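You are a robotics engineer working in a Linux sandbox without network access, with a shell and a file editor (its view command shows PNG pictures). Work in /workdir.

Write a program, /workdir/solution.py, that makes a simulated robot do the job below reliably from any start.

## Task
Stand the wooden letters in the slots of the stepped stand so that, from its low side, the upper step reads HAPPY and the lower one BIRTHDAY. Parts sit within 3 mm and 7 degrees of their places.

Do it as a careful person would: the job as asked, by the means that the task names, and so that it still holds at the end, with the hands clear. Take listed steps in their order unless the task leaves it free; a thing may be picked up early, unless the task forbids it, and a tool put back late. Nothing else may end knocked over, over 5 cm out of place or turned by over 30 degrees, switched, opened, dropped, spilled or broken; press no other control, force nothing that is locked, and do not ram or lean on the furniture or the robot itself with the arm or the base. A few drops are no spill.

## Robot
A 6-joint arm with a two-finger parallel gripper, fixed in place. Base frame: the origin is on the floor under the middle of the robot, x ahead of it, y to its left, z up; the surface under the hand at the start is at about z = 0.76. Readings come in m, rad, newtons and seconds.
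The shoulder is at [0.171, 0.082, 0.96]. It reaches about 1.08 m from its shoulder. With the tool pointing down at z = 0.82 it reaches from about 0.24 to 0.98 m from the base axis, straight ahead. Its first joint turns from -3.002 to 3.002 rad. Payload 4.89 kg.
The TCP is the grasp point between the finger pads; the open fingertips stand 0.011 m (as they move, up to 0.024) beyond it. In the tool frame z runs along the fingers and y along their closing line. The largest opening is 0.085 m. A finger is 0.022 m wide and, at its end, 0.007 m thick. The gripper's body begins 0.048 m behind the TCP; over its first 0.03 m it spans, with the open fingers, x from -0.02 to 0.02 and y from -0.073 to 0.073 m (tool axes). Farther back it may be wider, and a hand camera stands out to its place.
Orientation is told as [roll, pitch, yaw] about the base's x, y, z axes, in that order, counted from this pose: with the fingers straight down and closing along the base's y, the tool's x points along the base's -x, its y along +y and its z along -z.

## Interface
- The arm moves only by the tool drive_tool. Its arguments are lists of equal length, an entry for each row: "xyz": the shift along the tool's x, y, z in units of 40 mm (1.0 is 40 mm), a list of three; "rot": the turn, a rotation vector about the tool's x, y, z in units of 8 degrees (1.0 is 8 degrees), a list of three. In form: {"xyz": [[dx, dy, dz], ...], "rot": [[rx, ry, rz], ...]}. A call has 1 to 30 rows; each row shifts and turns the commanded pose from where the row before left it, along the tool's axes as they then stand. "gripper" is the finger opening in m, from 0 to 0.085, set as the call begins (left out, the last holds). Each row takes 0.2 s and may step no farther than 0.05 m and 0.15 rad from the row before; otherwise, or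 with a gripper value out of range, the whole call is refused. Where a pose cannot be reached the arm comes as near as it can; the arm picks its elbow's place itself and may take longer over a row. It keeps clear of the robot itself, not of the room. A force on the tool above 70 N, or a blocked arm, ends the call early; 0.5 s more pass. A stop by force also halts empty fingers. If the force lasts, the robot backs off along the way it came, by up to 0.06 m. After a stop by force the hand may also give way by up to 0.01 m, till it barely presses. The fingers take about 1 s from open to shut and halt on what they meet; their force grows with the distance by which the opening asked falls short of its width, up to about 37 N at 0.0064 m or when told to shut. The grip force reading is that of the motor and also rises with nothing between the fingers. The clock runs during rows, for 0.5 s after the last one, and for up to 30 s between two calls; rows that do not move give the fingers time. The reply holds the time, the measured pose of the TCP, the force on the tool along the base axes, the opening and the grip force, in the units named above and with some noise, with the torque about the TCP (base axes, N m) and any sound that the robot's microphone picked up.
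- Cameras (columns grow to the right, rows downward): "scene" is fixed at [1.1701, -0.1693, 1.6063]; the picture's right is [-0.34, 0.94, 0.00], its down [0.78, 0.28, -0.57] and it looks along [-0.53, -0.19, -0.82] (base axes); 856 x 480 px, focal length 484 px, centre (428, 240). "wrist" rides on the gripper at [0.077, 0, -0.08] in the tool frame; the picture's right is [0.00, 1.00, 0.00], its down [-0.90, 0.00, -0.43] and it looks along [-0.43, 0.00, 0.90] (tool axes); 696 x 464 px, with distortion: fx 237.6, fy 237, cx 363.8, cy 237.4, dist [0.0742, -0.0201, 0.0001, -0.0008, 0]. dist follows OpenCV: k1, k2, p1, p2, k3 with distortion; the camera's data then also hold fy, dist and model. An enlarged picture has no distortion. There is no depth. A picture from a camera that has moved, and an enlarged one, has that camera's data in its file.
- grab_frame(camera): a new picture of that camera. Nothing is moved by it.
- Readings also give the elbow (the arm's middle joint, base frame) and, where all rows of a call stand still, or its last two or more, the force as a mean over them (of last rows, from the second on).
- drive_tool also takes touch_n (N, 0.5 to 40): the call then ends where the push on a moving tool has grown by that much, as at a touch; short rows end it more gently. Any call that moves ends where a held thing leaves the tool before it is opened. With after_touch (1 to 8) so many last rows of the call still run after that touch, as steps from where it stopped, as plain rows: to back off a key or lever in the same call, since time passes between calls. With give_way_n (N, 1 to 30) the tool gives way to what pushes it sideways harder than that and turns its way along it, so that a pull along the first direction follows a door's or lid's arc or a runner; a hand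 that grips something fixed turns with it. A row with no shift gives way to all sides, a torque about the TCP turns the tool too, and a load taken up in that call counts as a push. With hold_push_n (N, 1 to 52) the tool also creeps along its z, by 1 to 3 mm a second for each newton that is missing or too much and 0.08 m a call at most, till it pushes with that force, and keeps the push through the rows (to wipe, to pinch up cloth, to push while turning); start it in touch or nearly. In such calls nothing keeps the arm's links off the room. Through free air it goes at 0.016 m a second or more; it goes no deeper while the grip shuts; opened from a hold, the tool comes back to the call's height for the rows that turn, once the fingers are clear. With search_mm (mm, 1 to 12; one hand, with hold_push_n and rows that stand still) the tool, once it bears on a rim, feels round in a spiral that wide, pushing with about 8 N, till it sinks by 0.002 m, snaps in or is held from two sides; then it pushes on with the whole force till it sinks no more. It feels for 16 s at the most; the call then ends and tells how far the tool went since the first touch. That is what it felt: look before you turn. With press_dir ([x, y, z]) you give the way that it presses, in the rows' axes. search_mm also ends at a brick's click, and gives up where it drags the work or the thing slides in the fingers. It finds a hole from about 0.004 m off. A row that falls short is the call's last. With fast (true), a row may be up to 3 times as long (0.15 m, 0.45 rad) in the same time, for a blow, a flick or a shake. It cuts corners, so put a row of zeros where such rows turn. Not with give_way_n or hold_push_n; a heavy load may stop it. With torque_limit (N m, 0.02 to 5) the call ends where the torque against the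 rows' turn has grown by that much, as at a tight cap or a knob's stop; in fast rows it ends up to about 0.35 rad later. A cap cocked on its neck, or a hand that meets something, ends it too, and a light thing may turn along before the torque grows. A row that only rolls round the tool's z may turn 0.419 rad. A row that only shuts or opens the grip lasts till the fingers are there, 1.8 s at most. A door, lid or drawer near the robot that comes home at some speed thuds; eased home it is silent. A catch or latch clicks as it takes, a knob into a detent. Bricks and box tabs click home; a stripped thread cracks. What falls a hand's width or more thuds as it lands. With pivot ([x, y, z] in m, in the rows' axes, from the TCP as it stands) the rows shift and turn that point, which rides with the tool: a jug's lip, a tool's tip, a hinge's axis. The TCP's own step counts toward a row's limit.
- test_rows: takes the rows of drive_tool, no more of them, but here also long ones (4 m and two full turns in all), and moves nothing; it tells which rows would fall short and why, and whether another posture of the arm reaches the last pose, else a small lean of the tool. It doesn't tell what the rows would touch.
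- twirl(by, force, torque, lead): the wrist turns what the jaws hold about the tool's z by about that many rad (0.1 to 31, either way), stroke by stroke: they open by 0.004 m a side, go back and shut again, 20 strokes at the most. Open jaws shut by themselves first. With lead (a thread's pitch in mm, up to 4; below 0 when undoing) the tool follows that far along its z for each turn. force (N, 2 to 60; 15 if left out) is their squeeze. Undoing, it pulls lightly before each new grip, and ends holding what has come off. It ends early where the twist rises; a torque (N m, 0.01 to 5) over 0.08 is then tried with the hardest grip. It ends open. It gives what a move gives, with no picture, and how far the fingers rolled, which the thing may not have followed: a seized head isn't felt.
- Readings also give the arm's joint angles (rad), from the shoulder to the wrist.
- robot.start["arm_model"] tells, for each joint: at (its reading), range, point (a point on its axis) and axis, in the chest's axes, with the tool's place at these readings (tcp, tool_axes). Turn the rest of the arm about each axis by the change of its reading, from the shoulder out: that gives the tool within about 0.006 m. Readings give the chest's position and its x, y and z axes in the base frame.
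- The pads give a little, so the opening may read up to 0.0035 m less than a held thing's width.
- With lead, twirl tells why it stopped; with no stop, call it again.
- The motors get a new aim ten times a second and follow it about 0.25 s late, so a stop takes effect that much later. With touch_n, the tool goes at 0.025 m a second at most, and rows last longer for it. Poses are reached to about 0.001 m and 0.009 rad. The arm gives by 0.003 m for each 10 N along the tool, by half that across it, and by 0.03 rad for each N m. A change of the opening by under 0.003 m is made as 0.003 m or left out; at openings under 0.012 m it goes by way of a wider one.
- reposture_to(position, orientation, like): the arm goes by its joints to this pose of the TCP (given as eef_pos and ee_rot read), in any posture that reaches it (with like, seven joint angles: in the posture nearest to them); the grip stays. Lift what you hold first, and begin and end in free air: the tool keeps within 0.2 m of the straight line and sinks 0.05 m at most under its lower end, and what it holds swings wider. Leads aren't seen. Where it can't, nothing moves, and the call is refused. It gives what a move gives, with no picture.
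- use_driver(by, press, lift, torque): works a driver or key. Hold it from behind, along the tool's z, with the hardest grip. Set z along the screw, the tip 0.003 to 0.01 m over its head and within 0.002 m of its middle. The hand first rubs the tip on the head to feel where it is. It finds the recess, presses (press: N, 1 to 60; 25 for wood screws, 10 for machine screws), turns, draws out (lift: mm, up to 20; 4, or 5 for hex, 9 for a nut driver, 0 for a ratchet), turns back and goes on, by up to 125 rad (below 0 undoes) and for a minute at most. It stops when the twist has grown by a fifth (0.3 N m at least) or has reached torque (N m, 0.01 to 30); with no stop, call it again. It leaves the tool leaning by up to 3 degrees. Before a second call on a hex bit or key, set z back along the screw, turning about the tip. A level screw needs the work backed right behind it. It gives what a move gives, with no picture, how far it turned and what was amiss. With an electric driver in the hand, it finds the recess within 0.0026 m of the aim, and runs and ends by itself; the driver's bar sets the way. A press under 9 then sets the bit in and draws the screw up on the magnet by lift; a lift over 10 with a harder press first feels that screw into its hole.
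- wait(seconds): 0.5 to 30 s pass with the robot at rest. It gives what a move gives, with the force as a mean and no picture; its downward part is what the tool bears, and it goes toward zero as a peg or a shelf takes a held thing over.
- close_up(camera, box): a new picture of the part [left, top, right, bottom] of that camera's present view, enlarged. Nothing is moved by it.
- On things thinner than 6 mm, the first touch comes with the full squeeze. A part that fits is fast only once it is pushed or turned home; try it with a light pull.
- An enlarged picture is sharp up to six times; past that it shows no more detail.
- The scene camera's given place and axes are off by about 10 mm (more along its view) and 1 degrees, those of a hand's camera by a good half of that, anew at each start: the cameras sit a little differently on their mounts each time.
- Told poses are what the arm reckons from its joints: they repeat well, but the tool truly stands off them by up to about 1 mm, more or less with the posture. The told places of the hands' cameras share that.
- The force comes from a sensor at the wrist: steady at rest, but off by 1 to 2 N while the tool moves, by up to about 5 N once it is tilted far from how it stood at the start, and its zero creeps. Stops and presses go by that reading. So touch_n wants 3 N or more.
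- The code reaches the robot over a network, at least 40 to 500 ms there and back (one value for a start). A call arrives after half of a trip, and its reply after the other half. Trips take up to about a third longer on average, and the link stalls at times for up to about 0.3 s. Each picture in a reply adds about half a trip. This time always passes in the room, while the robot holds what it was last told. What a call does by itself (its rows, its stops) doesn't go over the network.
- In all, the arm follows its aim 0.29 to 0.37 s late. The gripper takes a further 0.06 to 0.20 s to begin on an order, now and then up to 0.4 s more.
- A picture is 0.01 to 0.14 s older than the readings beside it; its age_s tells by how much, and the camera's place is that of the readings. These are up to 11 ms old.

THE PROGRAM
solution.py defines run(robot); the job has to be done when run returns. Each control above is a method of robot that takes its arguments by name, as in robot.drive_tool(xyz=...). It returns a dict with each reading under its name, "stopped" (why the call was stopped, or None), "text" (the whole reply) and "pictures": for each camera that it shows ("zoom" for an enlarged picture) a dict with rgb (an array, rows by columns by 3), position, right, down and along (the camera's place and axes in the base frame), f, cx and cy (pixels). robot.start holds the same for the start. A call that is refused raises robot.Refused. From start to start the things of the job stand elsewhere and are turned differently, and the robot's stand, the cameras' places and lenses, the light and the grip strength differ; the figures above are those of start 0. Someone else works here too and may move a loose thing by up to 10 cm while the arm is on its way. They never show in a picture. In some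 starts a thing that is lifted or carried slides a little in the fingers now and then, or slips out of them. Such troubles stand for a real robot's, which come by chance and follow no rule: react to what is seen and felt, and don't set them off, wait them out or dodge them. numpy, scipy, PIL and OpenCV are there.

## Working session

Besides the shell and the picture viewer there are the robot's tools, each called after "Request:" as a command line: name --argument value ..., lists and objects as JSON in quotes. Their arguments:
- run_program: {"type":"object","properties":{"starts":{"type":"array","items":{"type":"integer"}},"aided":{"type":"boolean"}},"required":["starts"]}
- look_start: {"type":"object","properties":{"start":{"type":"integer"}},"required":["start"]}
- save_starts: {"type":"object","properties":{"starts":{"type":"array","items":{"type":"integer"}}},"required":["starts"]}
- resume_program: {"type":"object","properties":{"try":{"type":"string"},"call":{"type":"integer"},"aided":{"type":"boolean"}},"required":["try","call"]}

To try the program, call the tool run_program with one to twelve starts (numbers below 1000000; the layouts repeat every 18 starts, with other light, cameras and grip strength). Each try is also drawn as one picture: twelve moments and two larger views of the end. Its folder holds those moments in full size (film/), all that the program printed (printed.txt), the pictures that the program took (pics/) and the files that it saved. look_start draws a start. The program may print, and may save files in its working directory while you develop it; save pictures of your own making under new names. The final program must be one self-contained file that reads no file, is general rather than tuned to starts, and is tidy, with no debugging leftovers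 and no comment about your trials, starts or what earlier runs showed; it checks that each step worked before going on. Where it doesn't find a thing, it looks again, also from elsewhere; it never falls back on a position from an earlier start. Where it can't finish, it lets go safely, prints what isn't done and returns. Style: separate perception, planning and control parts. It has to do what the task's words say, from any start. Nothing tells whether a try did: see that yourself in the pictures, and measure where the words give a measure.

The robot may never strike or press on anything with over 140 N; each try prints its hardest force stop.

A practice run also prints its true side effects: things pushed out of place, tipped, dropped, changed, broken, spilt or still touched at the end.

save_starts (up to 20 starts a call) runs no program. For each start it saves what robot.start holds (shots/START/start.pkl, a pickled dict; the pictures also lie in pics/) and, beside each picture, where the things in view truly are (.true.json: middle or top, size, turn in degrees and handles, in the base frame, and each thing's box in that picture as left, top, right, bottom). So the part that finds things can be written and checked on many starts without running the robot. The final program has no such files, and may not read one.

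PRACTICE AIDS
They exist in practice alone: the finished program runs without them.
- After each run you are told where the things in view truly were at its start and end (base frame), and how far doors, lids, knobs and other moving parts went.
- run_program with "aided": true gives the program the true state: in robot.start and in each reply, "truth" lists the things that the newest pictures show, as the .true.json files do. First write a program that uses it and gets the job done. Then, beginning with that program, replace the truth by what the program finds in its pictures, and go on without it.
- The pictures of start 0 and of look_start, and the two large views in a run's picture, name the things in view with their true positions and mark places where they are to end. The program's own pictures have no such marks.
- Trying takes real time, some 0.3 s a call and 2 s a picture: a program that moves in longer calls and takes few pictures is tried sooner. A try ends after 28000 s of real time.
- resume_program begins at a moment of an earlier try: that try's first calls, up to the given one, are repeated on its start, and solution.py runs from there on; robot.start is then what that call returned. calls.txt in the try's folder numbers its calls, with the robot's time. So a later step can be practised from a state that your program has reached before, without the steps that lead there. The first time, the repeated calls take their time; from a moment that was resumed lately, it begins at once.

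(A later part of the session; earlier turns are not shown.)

```bash
cd /workdir; ls; ls dev src dev/src 2>/dev/null; wc -l dev/src/*.py; ls runs | tail -20
```

```text
dev
pics
runs
shots
solution.py
src
start0
view
dev:
base.py
build.sh
cal.pkl
col.pkl
data.py
ds.py
exp1.py
exp2.py
exp3.py
exp4.py
exp5.py
fit0.py
hook.py
layouts.py
lib.py
mk.sh
mont.py
rect0.py
rect1.py
replay.py
rp.py
src_v1
stub.py
t1.py
t_all.py
t_cal.py
t_clut.py
t_col.py
t_let.py
t_pal.py
t_plan.py
t_show.py
t_stand.py
x0.npy

src:
10_head.py
15_world.py
20_view.py
25_stand.py
35_letters.py
40_clutter.py
50_kin.py
55_plan.py
70_arm.py
80_job.py
006_start13
006_start14
006_start15
006_start16
006_start17
006_start9
007_start0
008_start0
009_start18
009_start20
009_start21
009_start26
009_start29
009_start34
010_start29
011_start29
012_start29
013_start0
014_start29
014_start36wc: 'dev/src/*.py': No such file or directory
```

```bash
cd /workdir; cat runs/014_start36/log.txt | cut -c1-220
```

```text
57 calibrated 9 [ 0.7169 -0.4236  0.7587] -134.01 [0.79 0.84 0.88]
57 LOOKED 27 A74/73/12 B75/13 D68/15 H73/76/35/24 I76 P73/76 R73/37/36 T72 Y73/74 missing [] []
57 MOVE B slot 15 tilt 0 cost 0.6 [ 0.504 -0.524  0.79 ] real 83
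94   sight B 0.86 0.1 0.1 0.0 | -0.0 0.0 0.3
102   along 12 B 0.85 -0.2 0.3 0.0 | 0.0 -0.0 -0.0
107   along 16 B 0.89 -0.0 -0.3 0.3 | 0.0 -0.0 0.0
107   stand 0.91 0.3 -0.3 -0.0 | -0.0 -0.0 -0.1
116   lower 0.1 0.5 0.2 0.1 | -0.1 0.0 -0.3
120   stand 0.87 0.1 0.2 0.1 | 0.0 0.0 0.1
120   along 14 B 0.92 0.0 0.3 0.8 | -0.0 0.0 -0.0
120 MOVE Y slot 15 tilt 0 cost 1.0 [ 0.617 -0.289  0.79 ] real 129
131   sight Y 0.9 -0.3 0.1 -0.0 | -0.0 0.0 0.0
139   along 12 Y 0.72 0.1 0.2 -0.0 | -0.0 0.0 0.0
144   along 16 Y 0.82 -0.2 -0.2 0.0 | -0.0 0.0 -0.0
144   stand 0.88 -0.1 0.1 0.0 | -0.0 0.0 -0.1
154   lower 0.2 0.0 0.7 0.2 | 0.2 0.2 0.3
159   stand 0.88 -0.3 -0.1 -0.0 | -0.0 0.0 0.1
159   along 14 Y 0.91 -0.1 0.2 0.5 | 0.0 0.0 0.0
159 MOVE H slot 15 tilt 0 cost 1.0 [ 0.841 -0.134  0.79 ] real 170
174   sight H 0.85 -0.0 0.4 -0.1 | 0.0 -0.0 0.2
181   along 12 H 0.79 0.0 -0.0 -0.1 | 0.0 -0.0 -0.0
187   along 16 H 0.85 0.0 -0.1 -0.2 | 0.0 -0.0 0.0
187   stand 0.89 -0.2 0.0 0.1 | -0.0 -0.0 0.0
196   lower 0.1 -0.4 -0.0 0.1 | 0.0 0.2 0.2
200   stand 0.86 0.1 0.1 0.2 | -0.0 0.0 0.0
200   along 14 H 0.86 0.0 -0.0 -0.9 | -0.0 0.0 0.0
200 MOVE A slot 15 tilt 0 cost 1.2 [ 0.683 -0.334  0.79 ] real 203
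209   sight A 0.9 -0.1 -0.1 0.0 | 0.0 0.0 0.0
217   along 12 A 0.83 0.2 0.0 0.0 | 0.0 0.0 -0.0
222   along 16 A 0.8 0.1 -0.1 0.6 | 0.0 -0.0 -0.0
222   stand 0.87 -0.4 -0.0 0.0 | -0.0 0.0 -0.1
233   lower -0.1 0.2 -0.2 -0.1 | 0.0 0.1 0.3
237   stand 0.79 -0.6 -0.1 0.0 | -0.0 -0.0 0.0
237   along 14 A 0.94 -0.0 -0.3 -0.6 | 0.0 -0.0 0.0
237 MOVE I slot 15 tilt 0 cost 1.3 [ 0.826 -0.208  0.79 ] real 230
250   sight I 0.89 -0.1 -0.2 -0.0 | 0.0 0.0 0.2
257   along 12 I 0.79 -0.1 -0.1 -0.1 | 0.0 0.0 -0.0
261   along 16 I 0.77 0.0 0.2 -0.5 | 0.0 -0.0 0.0
261   stand 0.87 1.1 -0.2 0.0 | -0.0 -0.0 0.1
272   lower 0.4 0.0 -0.8 0.4 | -0.1 0.0 0.1
276   stand 0.86 0.2 0.3 0.1 | -0.0 -0.0 0.0
276   along 14 I 0.79 0.0 -0.4 -1.0 | 0.0 0.0 0.0
276 MOVE D slot 15 tilt 0 cost 1.3 [ 0.459 -0.639  0.79 ] real 259
285   sight D 0.83 0.4 0.2 -0.0 | -0.0 -0.0 0.2
293   along 12 D 0.69 0.0 -0.1 -0.0 | -0.0 -0.0 -0.0
298   along 16 D 0.81 0.0 0.4 -0.3 | -0.0 -0.0 -0.0
298   stand 0.88 -0.4 0.1 0.1 | -0.0 -0.0 -0.1
306   lower -0.0 0.1 0.1 -0.1 | -0.1 0.1 0.0
310   stand 0.85 0.1 0.0 0.1 | -0.0 0.0 0.0
310   along 14 D 0.95 -0.0 0.4 -0.6 | -0.0 -0.0 -0.0
310 MOVE T slot 15 tilt 0 cost 1.4 [ 0.575 -0.44   0.79 ] real 284
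323   sight T 0.85 -0.3 -0.0 -0.0 | 0.0 0.0 -0.1
331   along 12 T 0.76 0.3 -0.1 -0.0 | -0.0 0.0 0.0
336   along 16 T 0.83 0.1 -0.1 -0.2 | 0.0 -0.0 0.0
336   stand 0.82 0.0 -0.2 0.1 | -0.0 0.0 0.1
347   lower 0.1 0.5 -0.1 0.1 | 0.3 0.1 0.1
351   stand 0.81 0.1 -0.1 0.1 | -0.0 0.0 0.0
351   along 14 T 0.74 0.1 -0.1 1.0 | -0.0 0.0 0.0
351 MOVE R slot 15 tilt 0 cost 1.4 [ 0.686 -0.247  0.79 ] real 317
358   sight R 0.88 0.1 -0.2 -0.0 | -0.0 -0.0 -0.0
365   along 12 R 0.84 -0.0 -0.3 0.0 | 0.0 -0.0 0.0
373   along 16 R 0.86 0.1 0.5 1.0 | 0.0 -0.0 -0.0
373   stand 0.83 -0.0 -0.2 0.1 | -0.0 0.0 -0.3
380   lower 10.1 -0.3 0.1 10.1 | 0.2 -0.0 0.1
380   along 16 R 0.88 0.0 0.4 0.6 | -0.0 -0.0 -0.0
384   WIGGLE 1.0
385   lower -0.1 -0.2 -0.1 -0.1 | 0.2 -0.0 0.2
389   stand 0.81 0.2 -0.0 0.0 | -0.0 -0.0 -0.0
389   along 14 R 0.94 0.1 0.5 0.6 | -0.0 0.0 -0.0
389 MOVE P slot 15 tilt 0 cost 0.7 [ 0.513 -0.407  0.79 ] real 355
415   stand 0.77 -0.1 0.4 -0.0 | -0.0 0.0 0.2
415 LOOKED 8 I68 B69 A73 Y73 R71 P68 H65 A74 Y71 T72 D68 missing [] []
415 MOVE P slot 15 tilt 0 cost 0.7 [ 0.513 -0.407  0.79 ] real 375
426   sight P 0.92 0.6 0.0 -0.1 | 0.0 0.0 0.1
434   along 12 P 0.79 0.4 -0.6 0.0 | 0.0 -0.0 0.0
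439   along 16 P 0.83 0.0 0.5 0.3 | -0.0 0.0 -0.0
439   stand 0.8 -0.0 -0.1 0.0 | 0.0 0.0 -0.2
447   lower -0.5 0.3 -0.3 -0.5 | -0.1 0.0 -0.2
451   stand 0.81 -0.2 0.2 -0.0 | 0.0 0.0 0.1
451   along 14 P 0.88 0.1 0.3 0.4 | -0.0 0.0 -0.0
451 MOVE H slot 15 tilt 10 cost 1.1 [ 0.379 -0.603  0.789] real 403
461   sight H 0.84 0.4 -0.1 -0.1 | 0.0 0.0 0.2
469   along 12 H 0.65 0.3 -0.4 -0.0 | 0.0 -0.0 0.0
475   along 16 H 0.8 -0.1 0.1 -0.8 | 0.0 -0.0 -0.0
475   stand 0.86 -0.0 -0.2 0.0 | 0.0 0.0 0.0
484   lower -0.2 0.2 -0.7 -0.2 | 0.0 0.3 -0.2
488   stand 0.86 0.1 0.3 -0.0 | 0.0 -0.0 0.0
488   along 14 H 0.82 0.1 0.1 -1.5 | -0.0 0.0 -0.0
488 MOVE P slot 15 tilt 10 cost 1.1 [ 0.464 -0.574  0.79 ] real 436
501   sight P 0.88 -0.1 -0.2 -0.0 | 0.0 -0.0 -0.4
508   along 12 P 0.78 -0.1 -0.1 -0.0 | 0.0 -0.0 -0.0
518   along 16 P 0.85 0.1 0.2 -0.9 | 0.0 -0.0 0.0
518   stand 0.63 -0.1 -0.2 -0.0 | 0.0 0.0 0.1
528   lower -0.1 0.0 0.2 -0.1 | -0.3 -0.0 -0.2
532   stand 0.81 0.1 -0.3 0.0 | 0.0 0.0 -0.1
532   along 14 P 0.83 0.0 0.3 -1.3 | -0.0 0.0 0.0
532 MOVE A slot 15 tilt 0 cost 1.3 [ 0.74  -0.227  0.79 ] real 470
540   sight A 0.89 0.0 0.0 0.0 | 0.0 0.0 0.4
548   along 12 A 0.84 -0.0 0.1 0.0 | 0.0 0.0 -0.0
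553   along 16 A 0.83 -0.0 -0.2 -0.2 | 0.0 0.0 0.0
562   lower 0.3 0.4 0.1 0.3 | 0.0 -0.0 0.0
566   stand 0.49 -0.9 0.6 -0.1 | 0.0 -0.0 -0.0
566 >> Setback: the stand is not where it was.
590   stand 0.65 -0.1 0.2 0.2 | -0.0 0.0 -0.0
590 LOOKED 8 I71 H63 P69 B77 A73 Y75 R76 P69 H71 A73 T74 D79 missing [] []
590 MOVE Y slot 15 tilt 20 cost 1.5 [ 0.977 -0.204  0.79 ] real 514
600   sight Y 0.92 -0.0 -0.3 -0.1 | 0.0 -0.0 0.5
608   along 12 Y 0.73 0.6 -0.0 -0.1 | 0.0 0.0 -0.0
614   along 16 Y 0.69 0.0 -0.2 0.4 | 0.0 0.0 0.0
614   stand 0.67 0.2 0.2 0.1 | 0.0 -0.0 0.1
623   lower 9.1 0.5 -0.1 9.1 | -0.2 0.1 0.1
623   along 16 Y 0.7 0.0 -0.1 0.4 | 0.0 0.0 -0.0
627   WIGGLE 1.0
628   lower -0.3 0.5 -0.3 -0.3 | -0.2 -0.0 0.1
633   stand 0.61 -0.1 0.2 0.0 | 0.0 -0.0 -0.0
633   along 14 Y 0.84 0.0 -0.3 0.5 | -0.0 -0.0 0.0
633 NO MOVE [] real 550
652   stand 0.73 0.1 -0.0 0.1 | -0.0 0.0 0.0
652 LOOKED 8 I68 H66 P70 B68 A75 Y73 R69 P70 H67 A75 Y73 T69 D67 missing [] []
652 NO MOVE [] real 564
658 >> The stand reads HAPPY BIRTHDAY.
```

```bash
cd /workdir; wc -l src/*.py; cat src/10_head.py src/15_world.py
```

```text
  326 src/10_head.py
   89 src/15_world.py
  275 src/20_view.py
   93 src/25_stand.py
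  226 src/35_letters.py
   64 src/40_clutter.py
   58 src/50_kin.py
  255 src/55_plan.py
  109 src/70_arm.py
  363 src/80_job.py
 1858 total
"""Stand the wooden letters in the stepped stand so that it reads HAPPY over BIRTHDAY.

The file has five parts: shapes, perception, planning, control, and the job that joins them.
Lengths are metres and poses are 4x4 matrices in the base frame unless a name says otherwise.
"""
from dataclasses import dataclass, field
from functools import cached_property, lru_cache
from itertools import product
from operator import itemgetter

import cv2
import numpy as np
from scipy import ndimage
from scipy.optimize import least_squares
from scipy.spatial import ConvexHull, cKDTree
from scipy.spatial.transform import Rotation

MM = 0.001
DEG = np.pi / 180
UP = np.array([0.0, 0.0, 1.0])
TABLE_Z = 0.76


# ======================================================================================
# Shapes: poses, the letters, the stand and the hand
# ======================================================================================

def make_pose(rotation=None, position=(0, 0, 0)):
    pose = np.eye(4)
    if rotation is not None:
        pose[:3, :3] = rotation
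    pose[:3, 3] = position
    return pose


def turn(vector):
    return Rotation.from_rotvec(vector).as_matrix()


def turn_vector(rotation):
    return Rotation.from_matrix(rotation).as_rotvec()


def flat_pose(x, y, z, yaw):
    return make_pose(turn(UP * yaw), (x, y, z))


def yaw_of(pose):
    return np.arctan2(pose[1, 0], pose[0, 0])


def inverse(pose):
    return make_pose(pose[:3, :3].T, -pose[:3, 3] @ pose[:3, :3])


def apply(pose, points):
    return np.asarray(points) @ pose[:3, :3].T + pose[:3, 3]


def shifted(pose, offset):
    return make_pose(pose[:3, :3], pose[:3, 3] + offset)


def raised(pose, height):
    return shifted(pose, UP * height)


def unit(vectors):
    return vectors / np.maximum(np.linalg.norm(vectors, axis=-1, keepdims=True), 1e-12)


def pose_gap(a, b):
    """Distance and angle between two poses."""
    return np.linalg.norm(a[:3, 3] - b[:3, 3]), np.linalg.norm(turn_vector(a[:3, :3].T @ b[:3, :3]))


@dataclass
class Box:
    pose: np.ndarray
    half: np.ndarray

    @staticmethod
    def between(low_mm, high_mm):
        low, high = np.array(low_mm) * MM, np.array(high_mm) * MM
        return Box(make_pose(position=(low + high) / 2), abs(high - low) / 2)

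    def placed(self, pose):
        return Box(pose @ self.pose, self.half)

    def grown(self, margin):
        return Box(self.pose, self.half + margin)

    def corners(self):
        return apply(self.pose, np.array(list(product((-1, 1), repeat=3))) * self.half)

    def skin(self, spacing):
        """Points that cover the surface."""
        ticks = [np.linspace(-1, 1, int(np.ceil(2 * h / spacing)) + 1) for h in self.half]
        grid = np.stack(np.meshgrid(*ticks), -1).reshape(-1, 3)
        return apply(self.pose, grid[abs(grid).max(1) > 0.999] * self.half)

    def holds(self, points):
        return (abs(apply(inverse(self.pose), points)) < self.half).all(-1)

    def hides(self, points, eye):
        """Which of the points cannot be seen from the eye because of this box."""
        back = inverse(self.pose)
        start = apply(back, points)
        ray = apply(back, eye) - start + 1e-12
        a, b = (-self.half - start) / ray, (self.half - start) / ray
        return np.minimum(np.maximum(a, b).min(1), 1) > np.maximum(np.minimum(a, b).max(1), 0)


def stacked(boxes):
    poses = np.array([box.pose for box in boxes])
    return poses[:, :3, 3], poses[:, :3, :3].transpose(0, 2, 1), np.array([box.half for box in boxes])


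def box_gap(first, second):
    """The least gap between two stacks of boxes, by separating axes; below zero where they overlap."""
    (centre_a, axes_a, half_a), (centre_b, axes_b, half_b) = first, second
    reach = np.linalg.norm(half_a, axis=1)[:, None] + np.linalg.norm(half_b, axis=1)
    a, b = np.nonzero(np.linalg.norm(centre_a[:, None] - centre_b, axis=2) < reach + 0.04)
    if not len(a):
        return 0.04
    crossed = np.cross(axes_a[a, :, None], axes_b[b, None]).reshape(-1, 9, 3)
    axes = np.concatenate([axes_a[a], axes_b[b], unit(crossed + 1e-9)], 1)
    gaps = abs(axes @ (centre_b[b] - centre_a[a])[..., None])
    for own_axes, half in ((axes_a[a], half_a[a]), (axes_b[b], half_b[b])):
        gaps -= abs(axes @ own_axes.transpose(0, 2, 1)) @ half[..., None]
    return gaps.max(1).min()


def along_line(a, b, spacing):
    """Points spread over a straight edge, clear of its ends, and the edge's direction at each."""
    a, b = np.array(a, float), np.array(b, float)
    count = max(1, round(np.linalg.norm(b - a) / spacing))
    share = (np.arange(count)[:, None] + 0.5) / count
    return a + share * (b - a), np.tile(unit(b - a), (count, 1))


def arc(x, z, radius, first, last):
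    angles = np.linspace(first, last, round(abs(last - first) / 15) + 1) * DEG
    return list(zip(x + radius * np.cos(angles), z + radius * np.sin(angles)))


def mirrored(right_half):
    return right_half + [(-x, z) for x, z in reversed(right_half)]


# A letter's frame: origin under the middle of its foot, z up, x to the right as it is read from -y.
# Outlines are in mm; the first loop runs counter-clockwise, holes run clockwise.
WIDTH, THICKNESS, FOOT, HEIGHT = 35 * MM, 15 * MM, 13.8 * MM, 61.6 * MM
LETTER_BOX = Box.between((-17.5, -7.5, 0), (17.5, 7.5, 61.6))
LETTER_MIDDLE = UP * HEIGHT / 2
BOWL_HOLE = [(-7.6, 53.1), *arc(0.7, 46.3, 6.8, 90, -90), (-7.6, 39.5)]
OUTLINES = {
    "H": [mirrored([(7.6, 33.8), (7.6, 13.8), (17.5, 13.8), (17.5, 61.6), (7.6, 61.6), (7.6, 42.2)])],
    "A": [mirrored([(5.4, 22.7), (7.4, 13.8), (17.5, 13.8), (5.6, 61.6)]), [(-3.3, 32), (0, 46.6), (3.3, 32)]],
    "P": [[(-17.5, 13.8), (-7.6, 13.8), (-7.6, 31), *arc(2.2, 46.3, 15.3, -90, 90), (-17.5, 61.6)], BOWL_HOLE],
    "Y": [[(0, 43.7), (-6.6, 61.6), (-17.3, 61.6), (-4.9, 33.5), (-4.9, 13.8),
           (4.9, 13.8), (4.9, 33.5), (17.3, 61.6), (6.6, 61.6)]],
    "B": [[(-17.5, 13.8), *arc(3.3, 28, 14.2, -90, 45), (12, 39.8), *arc(2.4, 48.5, 13.1, -30, 90), (-17.5, 61.6)],
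          [(-7.6, 53.3), *arc(0.8, 48.4, 4.9, 90, -90), (-7.6, 43.5)],
          [(-7.6, 33.8), *arc(1.9, 28.2, 5.6, 90, -90), (-7.6, 22.6)]],
    "I": [mirrored([(12.4, 13.8), (12.4, 21.4), (4.9, 21.4), (4.9, 54.1), (12.4, 54.1), (12.4, 61.6)])],
    "R": [[(-17.5, 13.8), (-7.6, 13.8), (-7.6, 31), (-1.6, 31), (6.4, 13.8), (17.5, 13.8), (8.5, 32.4),
           *arc(2.2, 46.3, 15.3, -45, 90), (-17.5, 61.6)], BOWL_HOLE],
    "T": [mirrored([(4.9, 13.8), (4.9, 52.9), (17.5, 52.9), (17.5, 61.6)])],
    "D": [[(-17.5, 13.8), *arc(1, 30.3, 16.5, -90, 0), *arc(1, 45.1, 16.5, 0, 90), (-17.5, 61.6)],
          [(-7.6, 53.1), *arc(0.5, 46.1, 7, 90, 0), *arc(0.5, 29.2, 7, 0, -90), (-7.6, 22.2)]],
}
FOOT_OUTLINE = [(-17.5, 0.6), (17.5, 0.6), (17.5, 13.8), (-17.5, 13.8)]
SYMMETRIC = "HAYIT"
HALF_TURN = make_pose(turn(UP * np.pi))


class LetterShape:
    """A glyph on its foot, as a prism: its edges, its painted surface, and what of them an eye sees."""
    CELL = 0.25 * MM
    CORNER = np.array([-20, -2]) * MM
    middle = LETTER_MIDDLE

    def __init__(self, glyph):
        self.glyph = glyph
        self.loops = [np.array(loop) * MM for loop in OUTLINES[glyph]]
        foot = np.array(FOOT_OUTLINE) * MM
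        section = self._raster(self.loops) | self._raster([foot])
        self.core = cv2.erode(section, np.ones((5, 5), np.uint8)) > 0
        pieces = [piece for loop in self.loops + [foot] for piece in self._edges_of(loop, loop is foot)]
        self.points, self.tangents, self.before, self.after, self.sharp = map(np.concatenate, zip(*pieces))
        self.paint = self._paint_points()
        self.rests = self._rests()

    def _raster(self, loops):
        image = np.zeros((266, 160), np.uint8)
        cv2.fillPoly(image, [np.int32(((loop - self.CORNER) / self.CELL - 0.5) * 16) for loop in loops], 1, shift=4)
        return image

    @staticmethod
    def _edges_of(loop, is_foot):
        """Yields points and directions of edges, the normals of the sides that meet there, and if they crease."""
        def piece(a, b, before, after, sharp):
            points, tangents = along_line(a, b, 2.5 * MM)
            return (points, tangents, *(np.tile(n, (len(points), 1)) for n in (before, after)),
                    np.full(len(points), sharp))

        def outward(a, b):
            return unit(np.array([b[1] - a[1], 0, a[0] - b[0]]))

        half = THICKNESS / 2
        for previous, here, following in zip(np.roll(loop, 1, 0), loop, np.roll(loop, -1, 0)):
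            before, after = outward(previous, here), outward(here, following)
            on_foot = not is_foot and abs(here[1] - FOOT) < 0.1 * MM
            if not (on_foot and abs(following[1] - FOOT) < 0.1 * MM):
                for y in (-half, half):
                    yield piece((here[0], y, here[1]), (following[0], y, following[1]), after, after, True)
            if not (on_foot and abs(here[0]) > WIDTH / 2 - 0.1 * MM):
                yield piece((here[0], -half, here[1]), (here[0], half, here[1]), before, after, before @ after < 0.85)

    def _paint_points(self):
        inside = cv2.erode(self._raster(self.loops), np.ones((11, 11), np.uint8))[6::16, 2::16]
        face = (np.argwhere(inside)[:, ::-1] * 16 + (2, 6)) * self.CELL + self.CORNER
        points = [np.insert(face, 1, y, 1) for y in (-THICKNESS / 2, THICKNESS / 2)]
        rim = self.points[(self.points[:, 1] == THICKNESS / 2) & (self.points[:, 2] > FOOT + 2 * MM)][::2]
        return np.vstack(points + [rim * (1, share, 1) for share in (-0.6, 0, 0.6)])

    def _rests(self):
        """The sides that the letter can lie or stand on: outward normal, and distance from the origin."""
        corners = np.vstack([self.loops[0], [(-WIDTH / 2, 0), (WIDTH / 2, 0)], np.array(FOOT_OUTLINE) * MM])
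        hull = corners[ConvexHull(corners).vertices]
        sides = [(unit(np.array([b[1] - a[1], 0, a[0] - b[0]])), a) for a, b in zip(hull, np.roll(hull, -1, 0))
                 if np.linalg.norm(b - a) > 14 * MM]
        return [(normal, normal[::2] @ a) for normal, a in sides] + [
            (np.array([0, side, 0]), THICKNESS / 2) for side in (-1.0, 1.0)]

    def sees(self, points, eye):
        ray = unit(eye - points)
        exit_y = np.sign(ray[:, 1]) * THICKNESS / 2
        length = np.clip((exit_y - points[:, 1]) / (ray[:, 1] + 1e-12), 0, 70 * MM)
        steps = length[:, None, None] * np.linspace(0.15, 1, 18)[:, None] ** 2
        cells = np.int32((points[:, None, ::2] + steps * ray[:, None, ::2] - self.CORNER) / self.CELL)
        return ~self.core[cells[..., 1].clip(0, 265), cells[..., 0].clip(0, 159)].any(1)

    def edges(self, eye):
        ray = eye - self.points
        grazed = (ray * self.before).sum(1) * (ray * self.after).sum(1) < 0
        chosen = np.flatnonzero(self.sharp | grazed)
        chosen = chosen[self.sees(self.points[chosen], eye)]
        return self.points[chosen], self.tangents[chosen]


SHAPES = {glyph: LetterShape(glyph) for glyph in OUTLINES}


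# The stand's frame: origin on the table under its middle, x to the right as it is read, low side at -y.
SLOT_PITCH, SLOT_DEPTH, SLOT_RIM = 44 * MM, 12 * MM, np.array([19, 9, 0]) * MM
STAND_BOXES = [Box.between((-186, -44, 0), (186, 44, 29)), Box.between((-120, 8, 0), (120, 44, 72))]


@dataclass(eq=False)
class Slot:
    glyph: str
    upper: bool
    mouth: np.ndarray

    def seat(self, stand):
        """The pose of a letter that stands in this slot."""
        return stand @ make_pose(position=self.mouth - UP * SLOT_DEPTH)


SLOTS = [Slot(glyph, upper, np.array([(i - (len(word) - 1) / 2) * SLOT_PITCH, y * MM, z * MM]))
         for word, upper, y, z in (("BIRTHDAY", False, -24, 29), ("HAPPY", True, 26, 72))
         for i, glyph in enumerate(word)]


class StandShape:
    """The edges of the two step tops and of the slot rims that run along the given axes."""
    middle = UP * 36 * MM

    def __init__(self, axes):
        bevel = np.array([0.3, 0.3, 0]) * MM
        tops = [(box.pose[:3, 3] + UP * box.half[2], box.half - bevel, 5 * MM) for box in STAND_BOXES]
        pieces = []
        for centre, half, inset in tops + [(slot.mouth, SLOT_RIM, 2 * MM) for slot in SLOTS]:
            for axis, side in product(axes, (-1, 1)):
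                reach, middle = np.zeros(3), centre.copy()
                reach[axis] = half[axis] - inset
                middle[1 - axis] += side * half[1 - axis]
                pieces.append(along_line(middle - reach, middle + reach, (3.5 if axis else 6) * MM))
        self.points, self.tangents = map(np.concatenate, zip(*pieces))
        self.step = STAND_BOXES[1].grown(np.array([1, 1, -1]) * MM)

    def edges(self, eye):
        seen = ~self.step.hides(self.points, eye)
        return self.points[seen], self.tangents[seen]


STAND, STAND_CROSSWISE = StandShape((0, 1)), StandShape((1,))

# The hand in the tool frame.
TOOL_DOWN = np.diag([-1.0, 1.0, -1.0])
MAX_OPENING = 0.085
PAD_HALF_WIDTH = 11 * MM
HAND_BODY = [Box.between((-20, -30, -62), (20, 30, -47)), Box.between((-31, -42, -100), (31, 42, -62)),
             Box.between((-40, -25, -190), (40, 25, -85)), Box.between((-25, -40, -190), (25, 40, -85)),
             Box.between((-61, -19, -122), (-35, 19, -79)), Box.between((-44, -44, -300), (44, 44, -190))]
CAMERA_BODY = [Box.between((60, -16, -118), (101, 16, -73)), Box.between((35, -8, -126), (65, 8, -100))]


def fingertip_reach(opening):
    """How far the fingertips stand beyond the TCP; they swing on a link as they open."""
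    link, knuckle = 57 * MM, 5 * MM
    return np.sqrt(link ** 2 - (opening / 2 - knuckle) ** 2) - 32.5 * MM


def finger_boxes(opening):
    tip, face = fingertip_reach(opening) / MM, opening / 2 / MM
    widest = 60 + 0.32 * face
    parts = [((-11, face, tip - 9), (11, face + 8, tip)), ((-11, face, tip - 38), (11, face + 13, tip - 9)),
             ((-20, face, tip - 50), (20, face + 18, tip - 35)),
             ((-15, face, tip - 58), (15, face + 31, tip - 40)),
             ((-20, min(face, 14), tip - 76), (20, (face + 31 + widest) / 2 + 3, tip - 54)),
             ((-20, 25, tip - 104), (20, widest, tip - 72))]
    return [Box.between(np.multiply(low, (1, side, 1)), np.multiply(high, (1, side, 1)))
            for low, high in parts for side in (-1, 1)]


@dataclass(eq=False)
class Letter:
    glyph: str
    pose: np.ndarray = None
    slot: Slot = None
    confirmed: bool = True
    setbacks: int = 0
    parkings: int = 0

    @property
    def shape(self):
        return SHAPES[self.glyph]

    @property
    def box(self):
        return LETTER_BOX.placed(self.pose)

    @property
    def middle(self):
        return apply(self.pose, LETTER_MIDDLE)

    @property
    def upright(self):
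        return self.pose[2, 2] > np.cos(6 * DEG)


@dataclass
class World:
    """What is known of the table: the stand's pose, the letters, other things as points, and the table's outline."""
    stand: np.ndarray
    letters: list = field(default_factory=list)
    lost: list = field(default_factory=lambda: [Letter(slot.glyph) for slot in SLOTS])
    clutter: cKDTree = None
    outline: np.ndarray = None

    @property
    def table_z(self):
        return self.stand[2, 3]

    def stand_boxes(self):
        return [box.placed(self.stand) for box in STAND_BOXES]

    def letter_boxes(self, without=None):
        return [letter.box for letter in self.letters if letter is not without]

    def boxes(self, without=None):
        return self.stand_boxes() + self.letter_boxes(without)

    def loose(self):
        return [letter for letter in self.letters if letter.slot is None]

    def missing(self):
        return [letter.glyph for letter in self.lost]

    def lose(self, letter):
        self.letters.remove(letter)
        self.lost.append(letter)

    def add(self, sighting):
        """Takes a sighting for one of the lost letters of its kind."""
        letter = self.lost.pop(self.missing().index(sighting.glyph))
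        letter.pose, letter.confirmed = sighting.pose, sighting.confirmed
        self.letters.append(letter)
        self.note_seat(letter)

    def open_slots(self):
        return [slot for slot in SLOTS if all(letter.slot is not slot for letter in self.letters)]

    def note_seat(self, letter):
        """Notes the slot that a letter sits in, if it is one of its own and it reads the right way round."""
        letter.slot = None
        for slot, seat in self.seats(letter.glyph, self.open_slots()):
            apart = np.linalg.norm(apply(seat, LETTER_MIDDLE) - letter.middle)
            if apart < 3.5 * MM and pose_gap(seat, letter.pose)[1] < 6 * DEG:
                letter.slot, letter.pose = slot, seat

    def seats(self, glyph, slots):
        """Each of these slots that is meant for the glyph, with each pose in which it reads right there."""
        ways = [np.eye(4), HALF_TURN] if glyph in SYMMETRIC else [np.eye(4)]
        return [(slot, slot.seat(self.stand) @ way) for slot in slots if slot.glyph == glyph for way in ways]

    def move_stand(self, pose):
        pose = flat_pose(*pose[:2, 3], self.table_z, yaw_of(pose))
        for letter in self.letters:
            if letter.slot is not None:
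                letter.pose = pose @ inverse(self.stand) @ letter.pose
        self.stand = pose
```

```bash
cd /workdir; cat src/20_view.py src/25_stand.py
```

```text
# ======================================================================================
# Perception
# ======================================================================================

TABLE_RGB = np.array([190.0, 125.0, 60.0])
# Each surface as it looks from lit to shaded where the table looks like TABLE_RGB: (spread, share, colours).
PALETTE = {
    "H": (0.065, 1, "aa5b52 9a3830 711c11 6a260d 561404 470905"),
    "A": (0.045, 1, "e1b44c c8a030 c18b1c a97903 9f710a 754408 744501"),
    "P": (0.045, 1, "6b7abb 3a519e 2a3a78 42354a 282947"),
    "Y": (0.060, 1, "699052 365f27 494417 303b11 19390f 322a06"),
    "B": (0.045, 1, "e78666 e06940 d05020 b74c20 90370c 8b2d05"),
    "I": (0.045, 1, "668f88 467d79 625d47 29605c 2e4137"),
    "R": (0.040, 1, "ea91a3 d76d87 93424e 8e4738 6b2929"),
    "T": (0.040, 1, "9f7db5 885da7 6c408b 542d42 37181c"),
    "D": (0.028, 1, "f0e8dc d0c3b4 b0a490 97816c 846349 504338"),
    "table": (0.028, 8, "e0b8a0 c79a7a b98153 ba7c42 be7c33 c88a30 b77223 a0612e 9d5b21 8e4e12 70400e"),
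    "dark": (0.045, 2, "6b5549 624634 432815 2d1c11 321904 1c0d05"),
}
SURFACES = list(PALETTE)


def tone(rgb):
    """Hue and saturation as two numbers, and a little of the brightness as a third."""
    root = np.sqrt(np.asarray(rgb, np.float32) / np.float32(TABLE_RGB) + 0.03)
    red, green, blue = np.moveaxis(root / root.mean(-1, keepdims=True), -1, 0)
    return np.stack([1.3 * (red - green), 0.6 * (blue - green), 0.25 * np.log(root.mean(-1))], -1)


def grid(*ticks):
    return np.stack(np.meshgrid(*ticks, indexing="ij"), -1)


@lru_cache
def surface_odds():
    """For each surface and each of 64 x 64 x 64 colours, the chance (0 to 255) that the colour shows it."""
    tones, densities = tone(grid(*[np.arange(2, 256, 4)] * 3).reshape(-1, 3)), []
    for spread, share, colours in PALETTE.values():
        known = tone([list(bytes.fromhex(colour)) for colour in colours.split()])
        nearness = [np.exp(-0.5 * ((tones - shade) ** 2).sum(1) / spread ** 2) for shade in known]
        densities.append(share * np.mean(nearness, 0) / spread ** 2)
    return np.uint8(255 * np.array(densities) / (np.sum(densities, 0) + 0.3))


@dataclass
class Mount:
    """How a camera truly sits, in the frame that the robot tells for it, and how the table looks to it."""
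    offset: np.ndarray = field(default_factory=lambda: np.eye(4))
    table_rgb: np.ndarray = field(default_factory=TABLE_RGB.copy)


def told_camera(picture):
    axes = np.column_stack([picture["right"], picture["down"], picture["along"]])
    return make_pose(Rotation.from_matrix(axes).as_matrix(), picture["position"])


def sample(image, pixels):
    pixels = np.float32(pixels)
    return cv2.remap(image, pixels[..., 0], pixels[..., 1], cv2.INTER_LINEAR, borderMode=cv2.BORDER_REPLICATE)


class View:
    """An undistorted picture with its camera, and the parts of the robot that may be in the way."""

    def __init__(self, picture, mount, in_the_way=()):
        self.rgb = np.asarray(picture["rgb"], np.uint8)
        self.size = np.array(self.rgb.shape[1::-1])
        self.focal = picture["f"]
        self.centre = np.array([picture["cx"], picture["cy"]]) - 0.5
        self.told, self.mount, self.in_the_way = told_camera(picture), mount, list(in_the_way)
        self.smooth = cv2.GaussianBlur(np.float32(self.rgb), (0, 0), 0.8)
        self.level = float(np.percentile(self.smooth[::4, ::4].max(2), 75)) + 1
        self.edge_maps = {}

    @property
    def camera(self):
        return self.told @ self.mount.offset

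    @property
    def eye(self):
        return self.camera[:3, 3]

    def pixels(self, in_camera):
        return in_camera[..., :2] / np.maximum(in_camera[..., 2:], 1e-3) * self.focal + self.centre

    def project(self, points):
        return self.pixels(apply(inverse(self.camera), points))

    def scale_at(self, point):
        """Pixels per metre."""
        return self.focal / max(apply(inverse(self.camera), point)[2], 1e-3)

    def inside(self, pixels, margin=3):
        return ((pixels >= margin) & (pixels <= self.size - 1 - margin)).all(-1)

    def shows(self, points, others=()):
        seen = self.inside(self.project(points))
        for box in self.in_the_way + list(others):
            seen &= ~box.hides(points, self.eye)
        return seen

    def cover(self, boxes):
        """The mask of the pixels that these boxes take up."""
        mask = np.zeros(self.rgb.shape[:2], np.uint8)
        for box in boxes:
            outline = self.project(box.corners()).clip(-1e4, 1e4)
            cv2.fillConvexPoly(mask, cv2.convexHull(np.int32(outline.round())), 1)
        return mask > 0

    def edges_of(self, shape, pose, others=()):
        """The visible edge points of a shape: in its own frame, as pixels, and their normals in the picture."""
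        points, tangents = shape.edges(apply(inverse(pose), self.eye))
        seen = self.shows(apply(pose, points), others)
        points, tangents = points[seen], tangents[seen]
        pixels = self.project(apply(pose, points))
        run = self.project(apply(pose, points + tangents * MM)) - pixels
        long = np.linalg.norm(run, axis=1) > 0.2 * MM * self.scale_at(apply(pose, shape.middle))
        return points[long], pixels[long], unit(run[long, ::-1] * (-1, 1))

    @cached_property
    def colours(self):
        """Each pixel's place in surface_odds, with the light's colour and the exposure taken out."""
        rgb = self.smooth * np.float32(TABLE_RGB / self.mount.table_rgb)
        coarse = rgb[::4, ::4]
        wood = np.linalg.norm(tone(coarse)[..., :2], axis=2) < 0.07
        gain = TABLE_RGB.sum() / np.percentile(coarse[wood].sum(1), 55) if wood.mean() > 0.05 else 1.0
        return np.int32(np.clip(rgb * np.clip(gain, 0.6, 1.6), 0, 255) / 4) @ np.int32([4096, 64, 1])

    def chance_of(self, surface, pixels):
        cells = np.int32(np.clip(pixels + 0.5, 0, self.size - 1))
        return surface_odds()[SURFACES.index(surface)][self.colours[cells[..., 1], cells[..., 0]]] / np.float32(255)

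    def clear_at(self, pixels, boxes=()):
        """Which pixels lie in the picture and are taken up neither by the robot nor by the boxes."""
        cells = np.int32(np.clip(pixels + 0.5, 0, self.size - 1))
        return self.inside(pixels) & ~self.cover(self.in_the_way + list(boxes))[cells[..., 1], cells[..., 0]]

    def _map_edges(self, shrink):
        """For each of eight directions, how much more of an edge lies at a pixel than round about it."""
        small = cv2.resize(self.smooth, tuple(-(-self.size // shrink)), interpolation=cv2.INTER_AREA)
        dx, dy = (cv2.Sobel(small, cv2.CV_32F, *order, scale=1 / 8) / self.level for order in ((1, 0), (0, 1)))
        xx, xy, yy = ((a * b).sum(2) for a, b in ((dx, dx), (dx, dy), (dy, dy)))
        strength, angle = xx + yy, np.arctan2(2 * xy, xx - yy)
        clear = strength / (strength + 0.025 ** 2)
        maps = []
        for direction in np.arange(8) * np.pi / 4:
            fitting = clear * np.clip(np.cos(angle - direction), 0, 1) ** 3
            near = cv2.GaussianBlur(cv2.dilate(np.float32(fitting), np.ones((2, 2))), (0, 0), 0.8)
            near = (near + near[np.r_[1:len(near), -1]][:, np.r_[1:near.shape[1], -1]]) / 2
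            maps.append(np.int8(120 * (near - 0.7 * cv2.blur(near, (15, 15)))))
        return np.stack(maps)

    def edge_scores(self, pixels, normals, shrink=1):
        """Looks up the edge maps of the picture made so many times smaller; what lies outside scores nothing."""
        if shrink not in self.edge_maps:
            self.edge_maps[shrink] = self._map_edges(shrink)
        direction = np.int32(np.round(np.arctan2(normals[..., 1], normals[..., 0]) * 8 / np.pi)) % 8
        cells = np.int32(np.clip(pixels + 0.5, 0, self.size - 1)) // shrink
        return self.edge_maps[shrink][direction, cells[..., 1], cells[..., 0]] * self.inside(pixels) / 120

    def nearest_edges(self, pixels, normals, reach):
        """For each pixel, the offset along its normal to the likeliest edge, and how clear that edge is (0 to 1)."""
        offsets = np.arange(-2 * reach - 1.5, 2 * reach + 1.6, 0.5)
        line = pixels[:, None] + offsets[:, None] * normals[:, None]
        beside = normals[:, None, ::-1] * (-1, 1)
        profile = sum(sample(self.smooth, line + k * beside) for k in (-1.5, 0, 1.5)) / 3
        slope = np.linalg.norm(profile[:, 2:] - profile[:, :-2], axis=2) / self.level
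        before, here, after, offsets = slope[:, :-2], slope[:, 1:-1], slope[:, 2:], offsets[2:-2]
        clear = here ** 2 / (here ** 2 + 0.03 ** 2) * ((here >= before) & (here > after))
        best = (clear * here ** 0.3 * np.exp(-0.5 * (offsets / reach) ** 2)).argmax(1)
        before, here, after, clear = (a[np.arange(len(best)), best] for a in (before, here, after, clear))
        fraction = 0.25 * (before - after) / np.minimum(before - 2 * here + after, -1e-6)
        return offsets[best] + np.clip(fraction, -1, 1), clear


score_of = itemgetter(0)
ON_TABLE = np.array([0.02, 0.02, 0.0003, 0.002, 0.002, 0.3])


def nudged(pose, middle, step, axes=np.eye(3)):
    """The pose after a shift and a turn about a point of the thing, both given along these axes."""
    rotation = turn(axes @ step[3:6]) @ pose[:3, :3]
    return make_pose(rotation, apply(pose, middle) + axes @ step[:3] - rotation @ middle)


def align(shape, pose, views, spread, reaches_mm, others=(), axes=np.eye(3), mount_spread=None):
    """Fits a shape's edges to those of the pictures. The spread tells how far the pose may be off in shift and
    turn. With a mount_spread, the mount that the views share is corrected as well."""
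    spread = np.array(spread) if mount_spread is None else np.r_[spread, mount_spread]
    mounts = [view.mount.offset for view in views]
    step = np.zeros(len(spread))

    def mount_at(index, step):
        return mounts[index] if mount_spread is None else mounts[index] @ make_pose(turn(step[9:]), step[6:9])

    def projected(matches, step):
        moved = nudged(pose, shape.middle, step, axes)
        return np.concatenate([
            (views[i].pixels(apply(inverse(views[i].told @ mount_at(i, step)) @ moved, points)) * normals).sum(1)
            for i, points, normals, *_ in matches])

    for reach_mm in reaches_mm:
        matches, moved = [], nudged(pose, shape.middle, step, axes)
        for i, view in enumerate(views):
            points, pixels, normals = view.edges_of(shape, moved, others)
            if len(points) >= 10:
                reach = max(1.0, reach_mm * MM * view.scale_at(apply(moved, points.mean(0))))
                offsets, clear = view.nearest_edges(pixels, normals, reach)
                matches.append((i, points, normals, (pixels * normals).sum(1) + offsets, clear,
                                np.full(len(points), reach / 2)))
        if not matches:
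            break
        target, clear, width = (np.concatenate([match[k] for match in matches]) for k in (3, 4, 5))
        here = projected(matches, step)
        slopes = np.column_stack([(projected(matches, step + 1e-5 * e) - here) / 1e-5 for e in np.eye(len(step))])
        change = np.zeros(len(step))
        for _ in range(4):
            misses = (target - here - slopes @ change) / width
            weights = clear / (1 + misses ** 2) / (3 * width) ** 2
            change = np.linalg.solve(slopes.T @ (slopes * weights[:, None]) + np.diag(spread ** -2),
                                     slopes.T @ (weights * (target - here)) - step / spread ** 2)
        step += change
        for i, view in enumerate(views):
            view.mount.offset = mount_at(i, step)
    return nudged(pose, shape.middle, step, axes)


def edge_support(shape, pose, views, others=(), tolerance_mm=0.5):
    """The share of the shape's visible edges that the pictures bear out."""
    found, count = 0.0, 0
    for view in views:
        points, pixels, normals = view.edges_of(shape, pose, others)
        if len(points):
            reach = max(0.8, tolerance_mm * MM * view.scale_at(apply(pose, points.mean(0))))
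            offsets, clear = view.nearest_edges(pixels, normals, reach)
            found += (clear * np.exp(-0.5 * (offsets / reach) ** 2)).sum()
            count += len(points)
    return found / max(count, 30)


def shifts_within(reach, step, heights=(0.0,)):
    ticks = np.arange(-round(reach / step), round(reach / step) + 1) * step
    shifts = grid(ticks, ticks, heights).reshape(-1, 3)
    return shifts[np.linalg.norm(shifts[:, :2], axis=1) < reach + step / 2]


def shifted_pixels(view, points, shifts):
    """The pixels of the points under each shift, as an array of shifts by points."""
    back = inverse(view.camera)
    return view.pixels(np.float32(apply(back, points)) + np.float32(shifts @ back[:3, :3].T)[:, None])


def edge_fit(shape, pose, shifts, views, others=()):
    """How well the shape's edges meet those of the pictures under each shift."""
    total, count = np.zeros(len(shifts)), 0
    step = np.linalg.norm(np.diff(shifts, axis=0), axis=1).min()
    for view in views:
        points, _, normals = view.edges_of(shape, pose, others)
        if len(points):
            points = apply(pose, points)
            shrink = 2 ** int(np.clip(np.log2(step * view.scale_at(points.mean(0)) / 1.8), 0, 3))
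            total += view.edge_scores(shifted_pixels(view, points, shifts), normals, shrink).sum(1)
            count += len(points)
    return total / max(count, 30)


def best_distinct(tries, count, distance, angle):
    """The poses of the best (score, pose) tries, leaving out those close to a better one."""
    chosen = []
    for _, pose in sorted(tries, key=score_of, reverse=True):
        if len(chosen) < count and all(np.greater(pose_gap(pose, other), (distance, angle)).any() for other in chosen):
            chosen.append(pose)
    return chosen


def peaks(scores, spacing, count):
    """Indices of the highest local maxima."""
    found = np.argwhere((scores == ndimage.maximum_filter(scores, spacing)) & (scores > scores.min()))
    return found[np.argsort(-scores[tuple(found.T)])[:count]]


def dark_bars(view, count=3):
    """Poses at which the picture has a dark bar of the stand's size with brighter table on all four sides."""
    cell = 6 * MM
    ticks = np.arange(-1.3, 1.3, cell)
    plane = grid(ticks, ticks, [TABLE_Z + 0.04])[:, :, 0]
    pixels = view.project(plane)
    red = np.log(sample(view.smooth[..., 0], pixels) + 10)
    known = view.clear_at(pixels) & (abs(np.linalg.norm(plane[..., :2], axis=2) - 0.75) < 0.55)
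    middle, found = (len(ticks) - 1) / 2, []
    for yaw in np.arange(0, 180, 4):
        rotation = cv2.getRotationMatrix2D((middle, middle), -float(yaw), 1)
        value, weight = (cv2.warpAffine(np.float32(a), rotation, red.shape) for a in (red * known, known))

        def mean(length, width, along=0, across=0, unknown=np.nan):
            size = (round(width / cell), round(length / cell))
            share = cv2.blur(weight, size)
            means = np.where(share > 0.5, cv2.blur(value, size) / (share + 1e-6), unknown)
            return np.roll(means, (round(along / cell), round(across / cell)), (0, 1))

        inner = np.max([mean(0.11, 0.065, along, unknown=9) for along in (-0.115, 0, 0.115)], 0)
        sides = np.minimum(mean(0.3, 0.03, 0, 0.085, 0), mean(0.3, 0.03, 0, -0.085, 0))
        ends = np.minimum(mean(0.03, 0.07, 0.22, 0, 4.5), mean(0.03, 0.07, -0.22, 0, 4.5))
        contrast = np.minimum(sides - inner, 0.8) + np.minimum(ends - inner, 0.8) + 0.2 * (sides + ends - 2 * inner)
        for index in peaks(contrast, 21, count):
            spot = turn(UP * yaw * DEG) @ np.append((index - middle) * cell, 0) + ticks.mean()
            found.append((contrast[tuple(index)], flat_pose(*spot[:2], TABLE_Z, yaw * DEG)))
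    return best_distinct(found, count, 0.06, np.inf)


def stand_support(pose, views, others=()):
    """How well the pictures bear out the stand. Only its crosswise edges tell a shift along its length."""
    crosswise = edge_support(STAND_CROSSWISE, pose, views, others)
    return min(edge_support(STAND, pose, views, others), crosswise + 0.1)


def search_stand(views, guess, reach, turns_deg, spread=ON_TABLE, others=()):
    """How well the pictures bear out the stand near a guess, and its pose there."""
    shifts, tries = shifts_within(reach, 3 * MM), []
    for angle in turns_deg:
        pose = guess @ flat_pose(0, 0, 0, angle * DEG)
        fit = edge_fit(STAND, pose, shifts, views, others)
        tries += [(fit[i], shifted(pose, shifts[i])) for i in np.argsort(-fit)[:6]]
    poses = [align(STAND, pose, views, spread, (3, 2, 1.5, 1, 0.7, 0.5), others)
             for pose in best_distinct(tries, 4, 5 * MM, 2 * DEG)]
    return max(((stand_support(pose, views, others), pose) for pose in poses), key=score_of)


UNCALIBRATED = np.array([0.02, 0.02, 0.01, 0.015, 0.015, 0.3])
NUDGED = np.array([0.004, 0.004, 0.0003, 0.001, 0.001, 0.02])


def find_stand(view):
    """Looks for the stand anywhere in one picture."""
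    turns = [side + angle for side in (0, 180) for angle in np.arange(-7.5, 8, 1.5)]
    return max((search_stand([view], bar, 0.033, turns, UNCALIBRATED) for bar in dark_bars(view)),
               key=score_of, default=(0.0, None))


def calibrate(views, guess):
    """Finds how the hand's camera sits from views of the stand taken all round. Returns the stand's pose."""
    corners = np.vstack([box.corners() for box in STAND_BOXES])
    sightings = []
    for view in views:
        support, pose = search_stand([view], guess, 0.036, np.arange(-4.5, 5, 1.5), UNCALIBRATED)
        sightings.append(view.project(apply(pose, corners)) if support > 0.45 else None)
    spread = np.array([0.05, 0.05, 0.002, 0.001, 0.001, 0.1] + [0.006] * 3 + [0.01] * 3)

    def misses(step):
        views[0].mount.offset = make_pose(turn(step[9:]), step[6:9])
        points = apply(nudged(guess, STAND.middle, step), corners)
        return np.concatenate([step / spread] + [(view.project(points) - seen).ravel()
                                                 for view, seen in zip(views, sightings) if seen is not None])

    step = least_squares(misses, np.zeros(12), x_scale=spread, loss="soft_l1").x
    misses(step)
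    return align(STAND, nudged(guess, STAND.middle, step), views, spread[:6], (2, 1.5, 1, 0.7, 0.5, 0.5),
                 mount_spread=spread[6:])


def table_colour(views, stand):
    """The colour that the table round the stand has in these pictures."""
    points = apply(stand, grid(np.arange(-0.3, 0.3, 0.008), np.arange(-0.14, 0.1, 0.008), [0]).reshape(-1, 3))
    boxes = [box.grown(0.015).placed(stand) for box in STAND_BOXES]
    colours = [sample(view.smooth, view.project(points)[None])[0][view.shows(points, boxes)] for view in views]
    return np.median(np.vstack(colours), 0)
```

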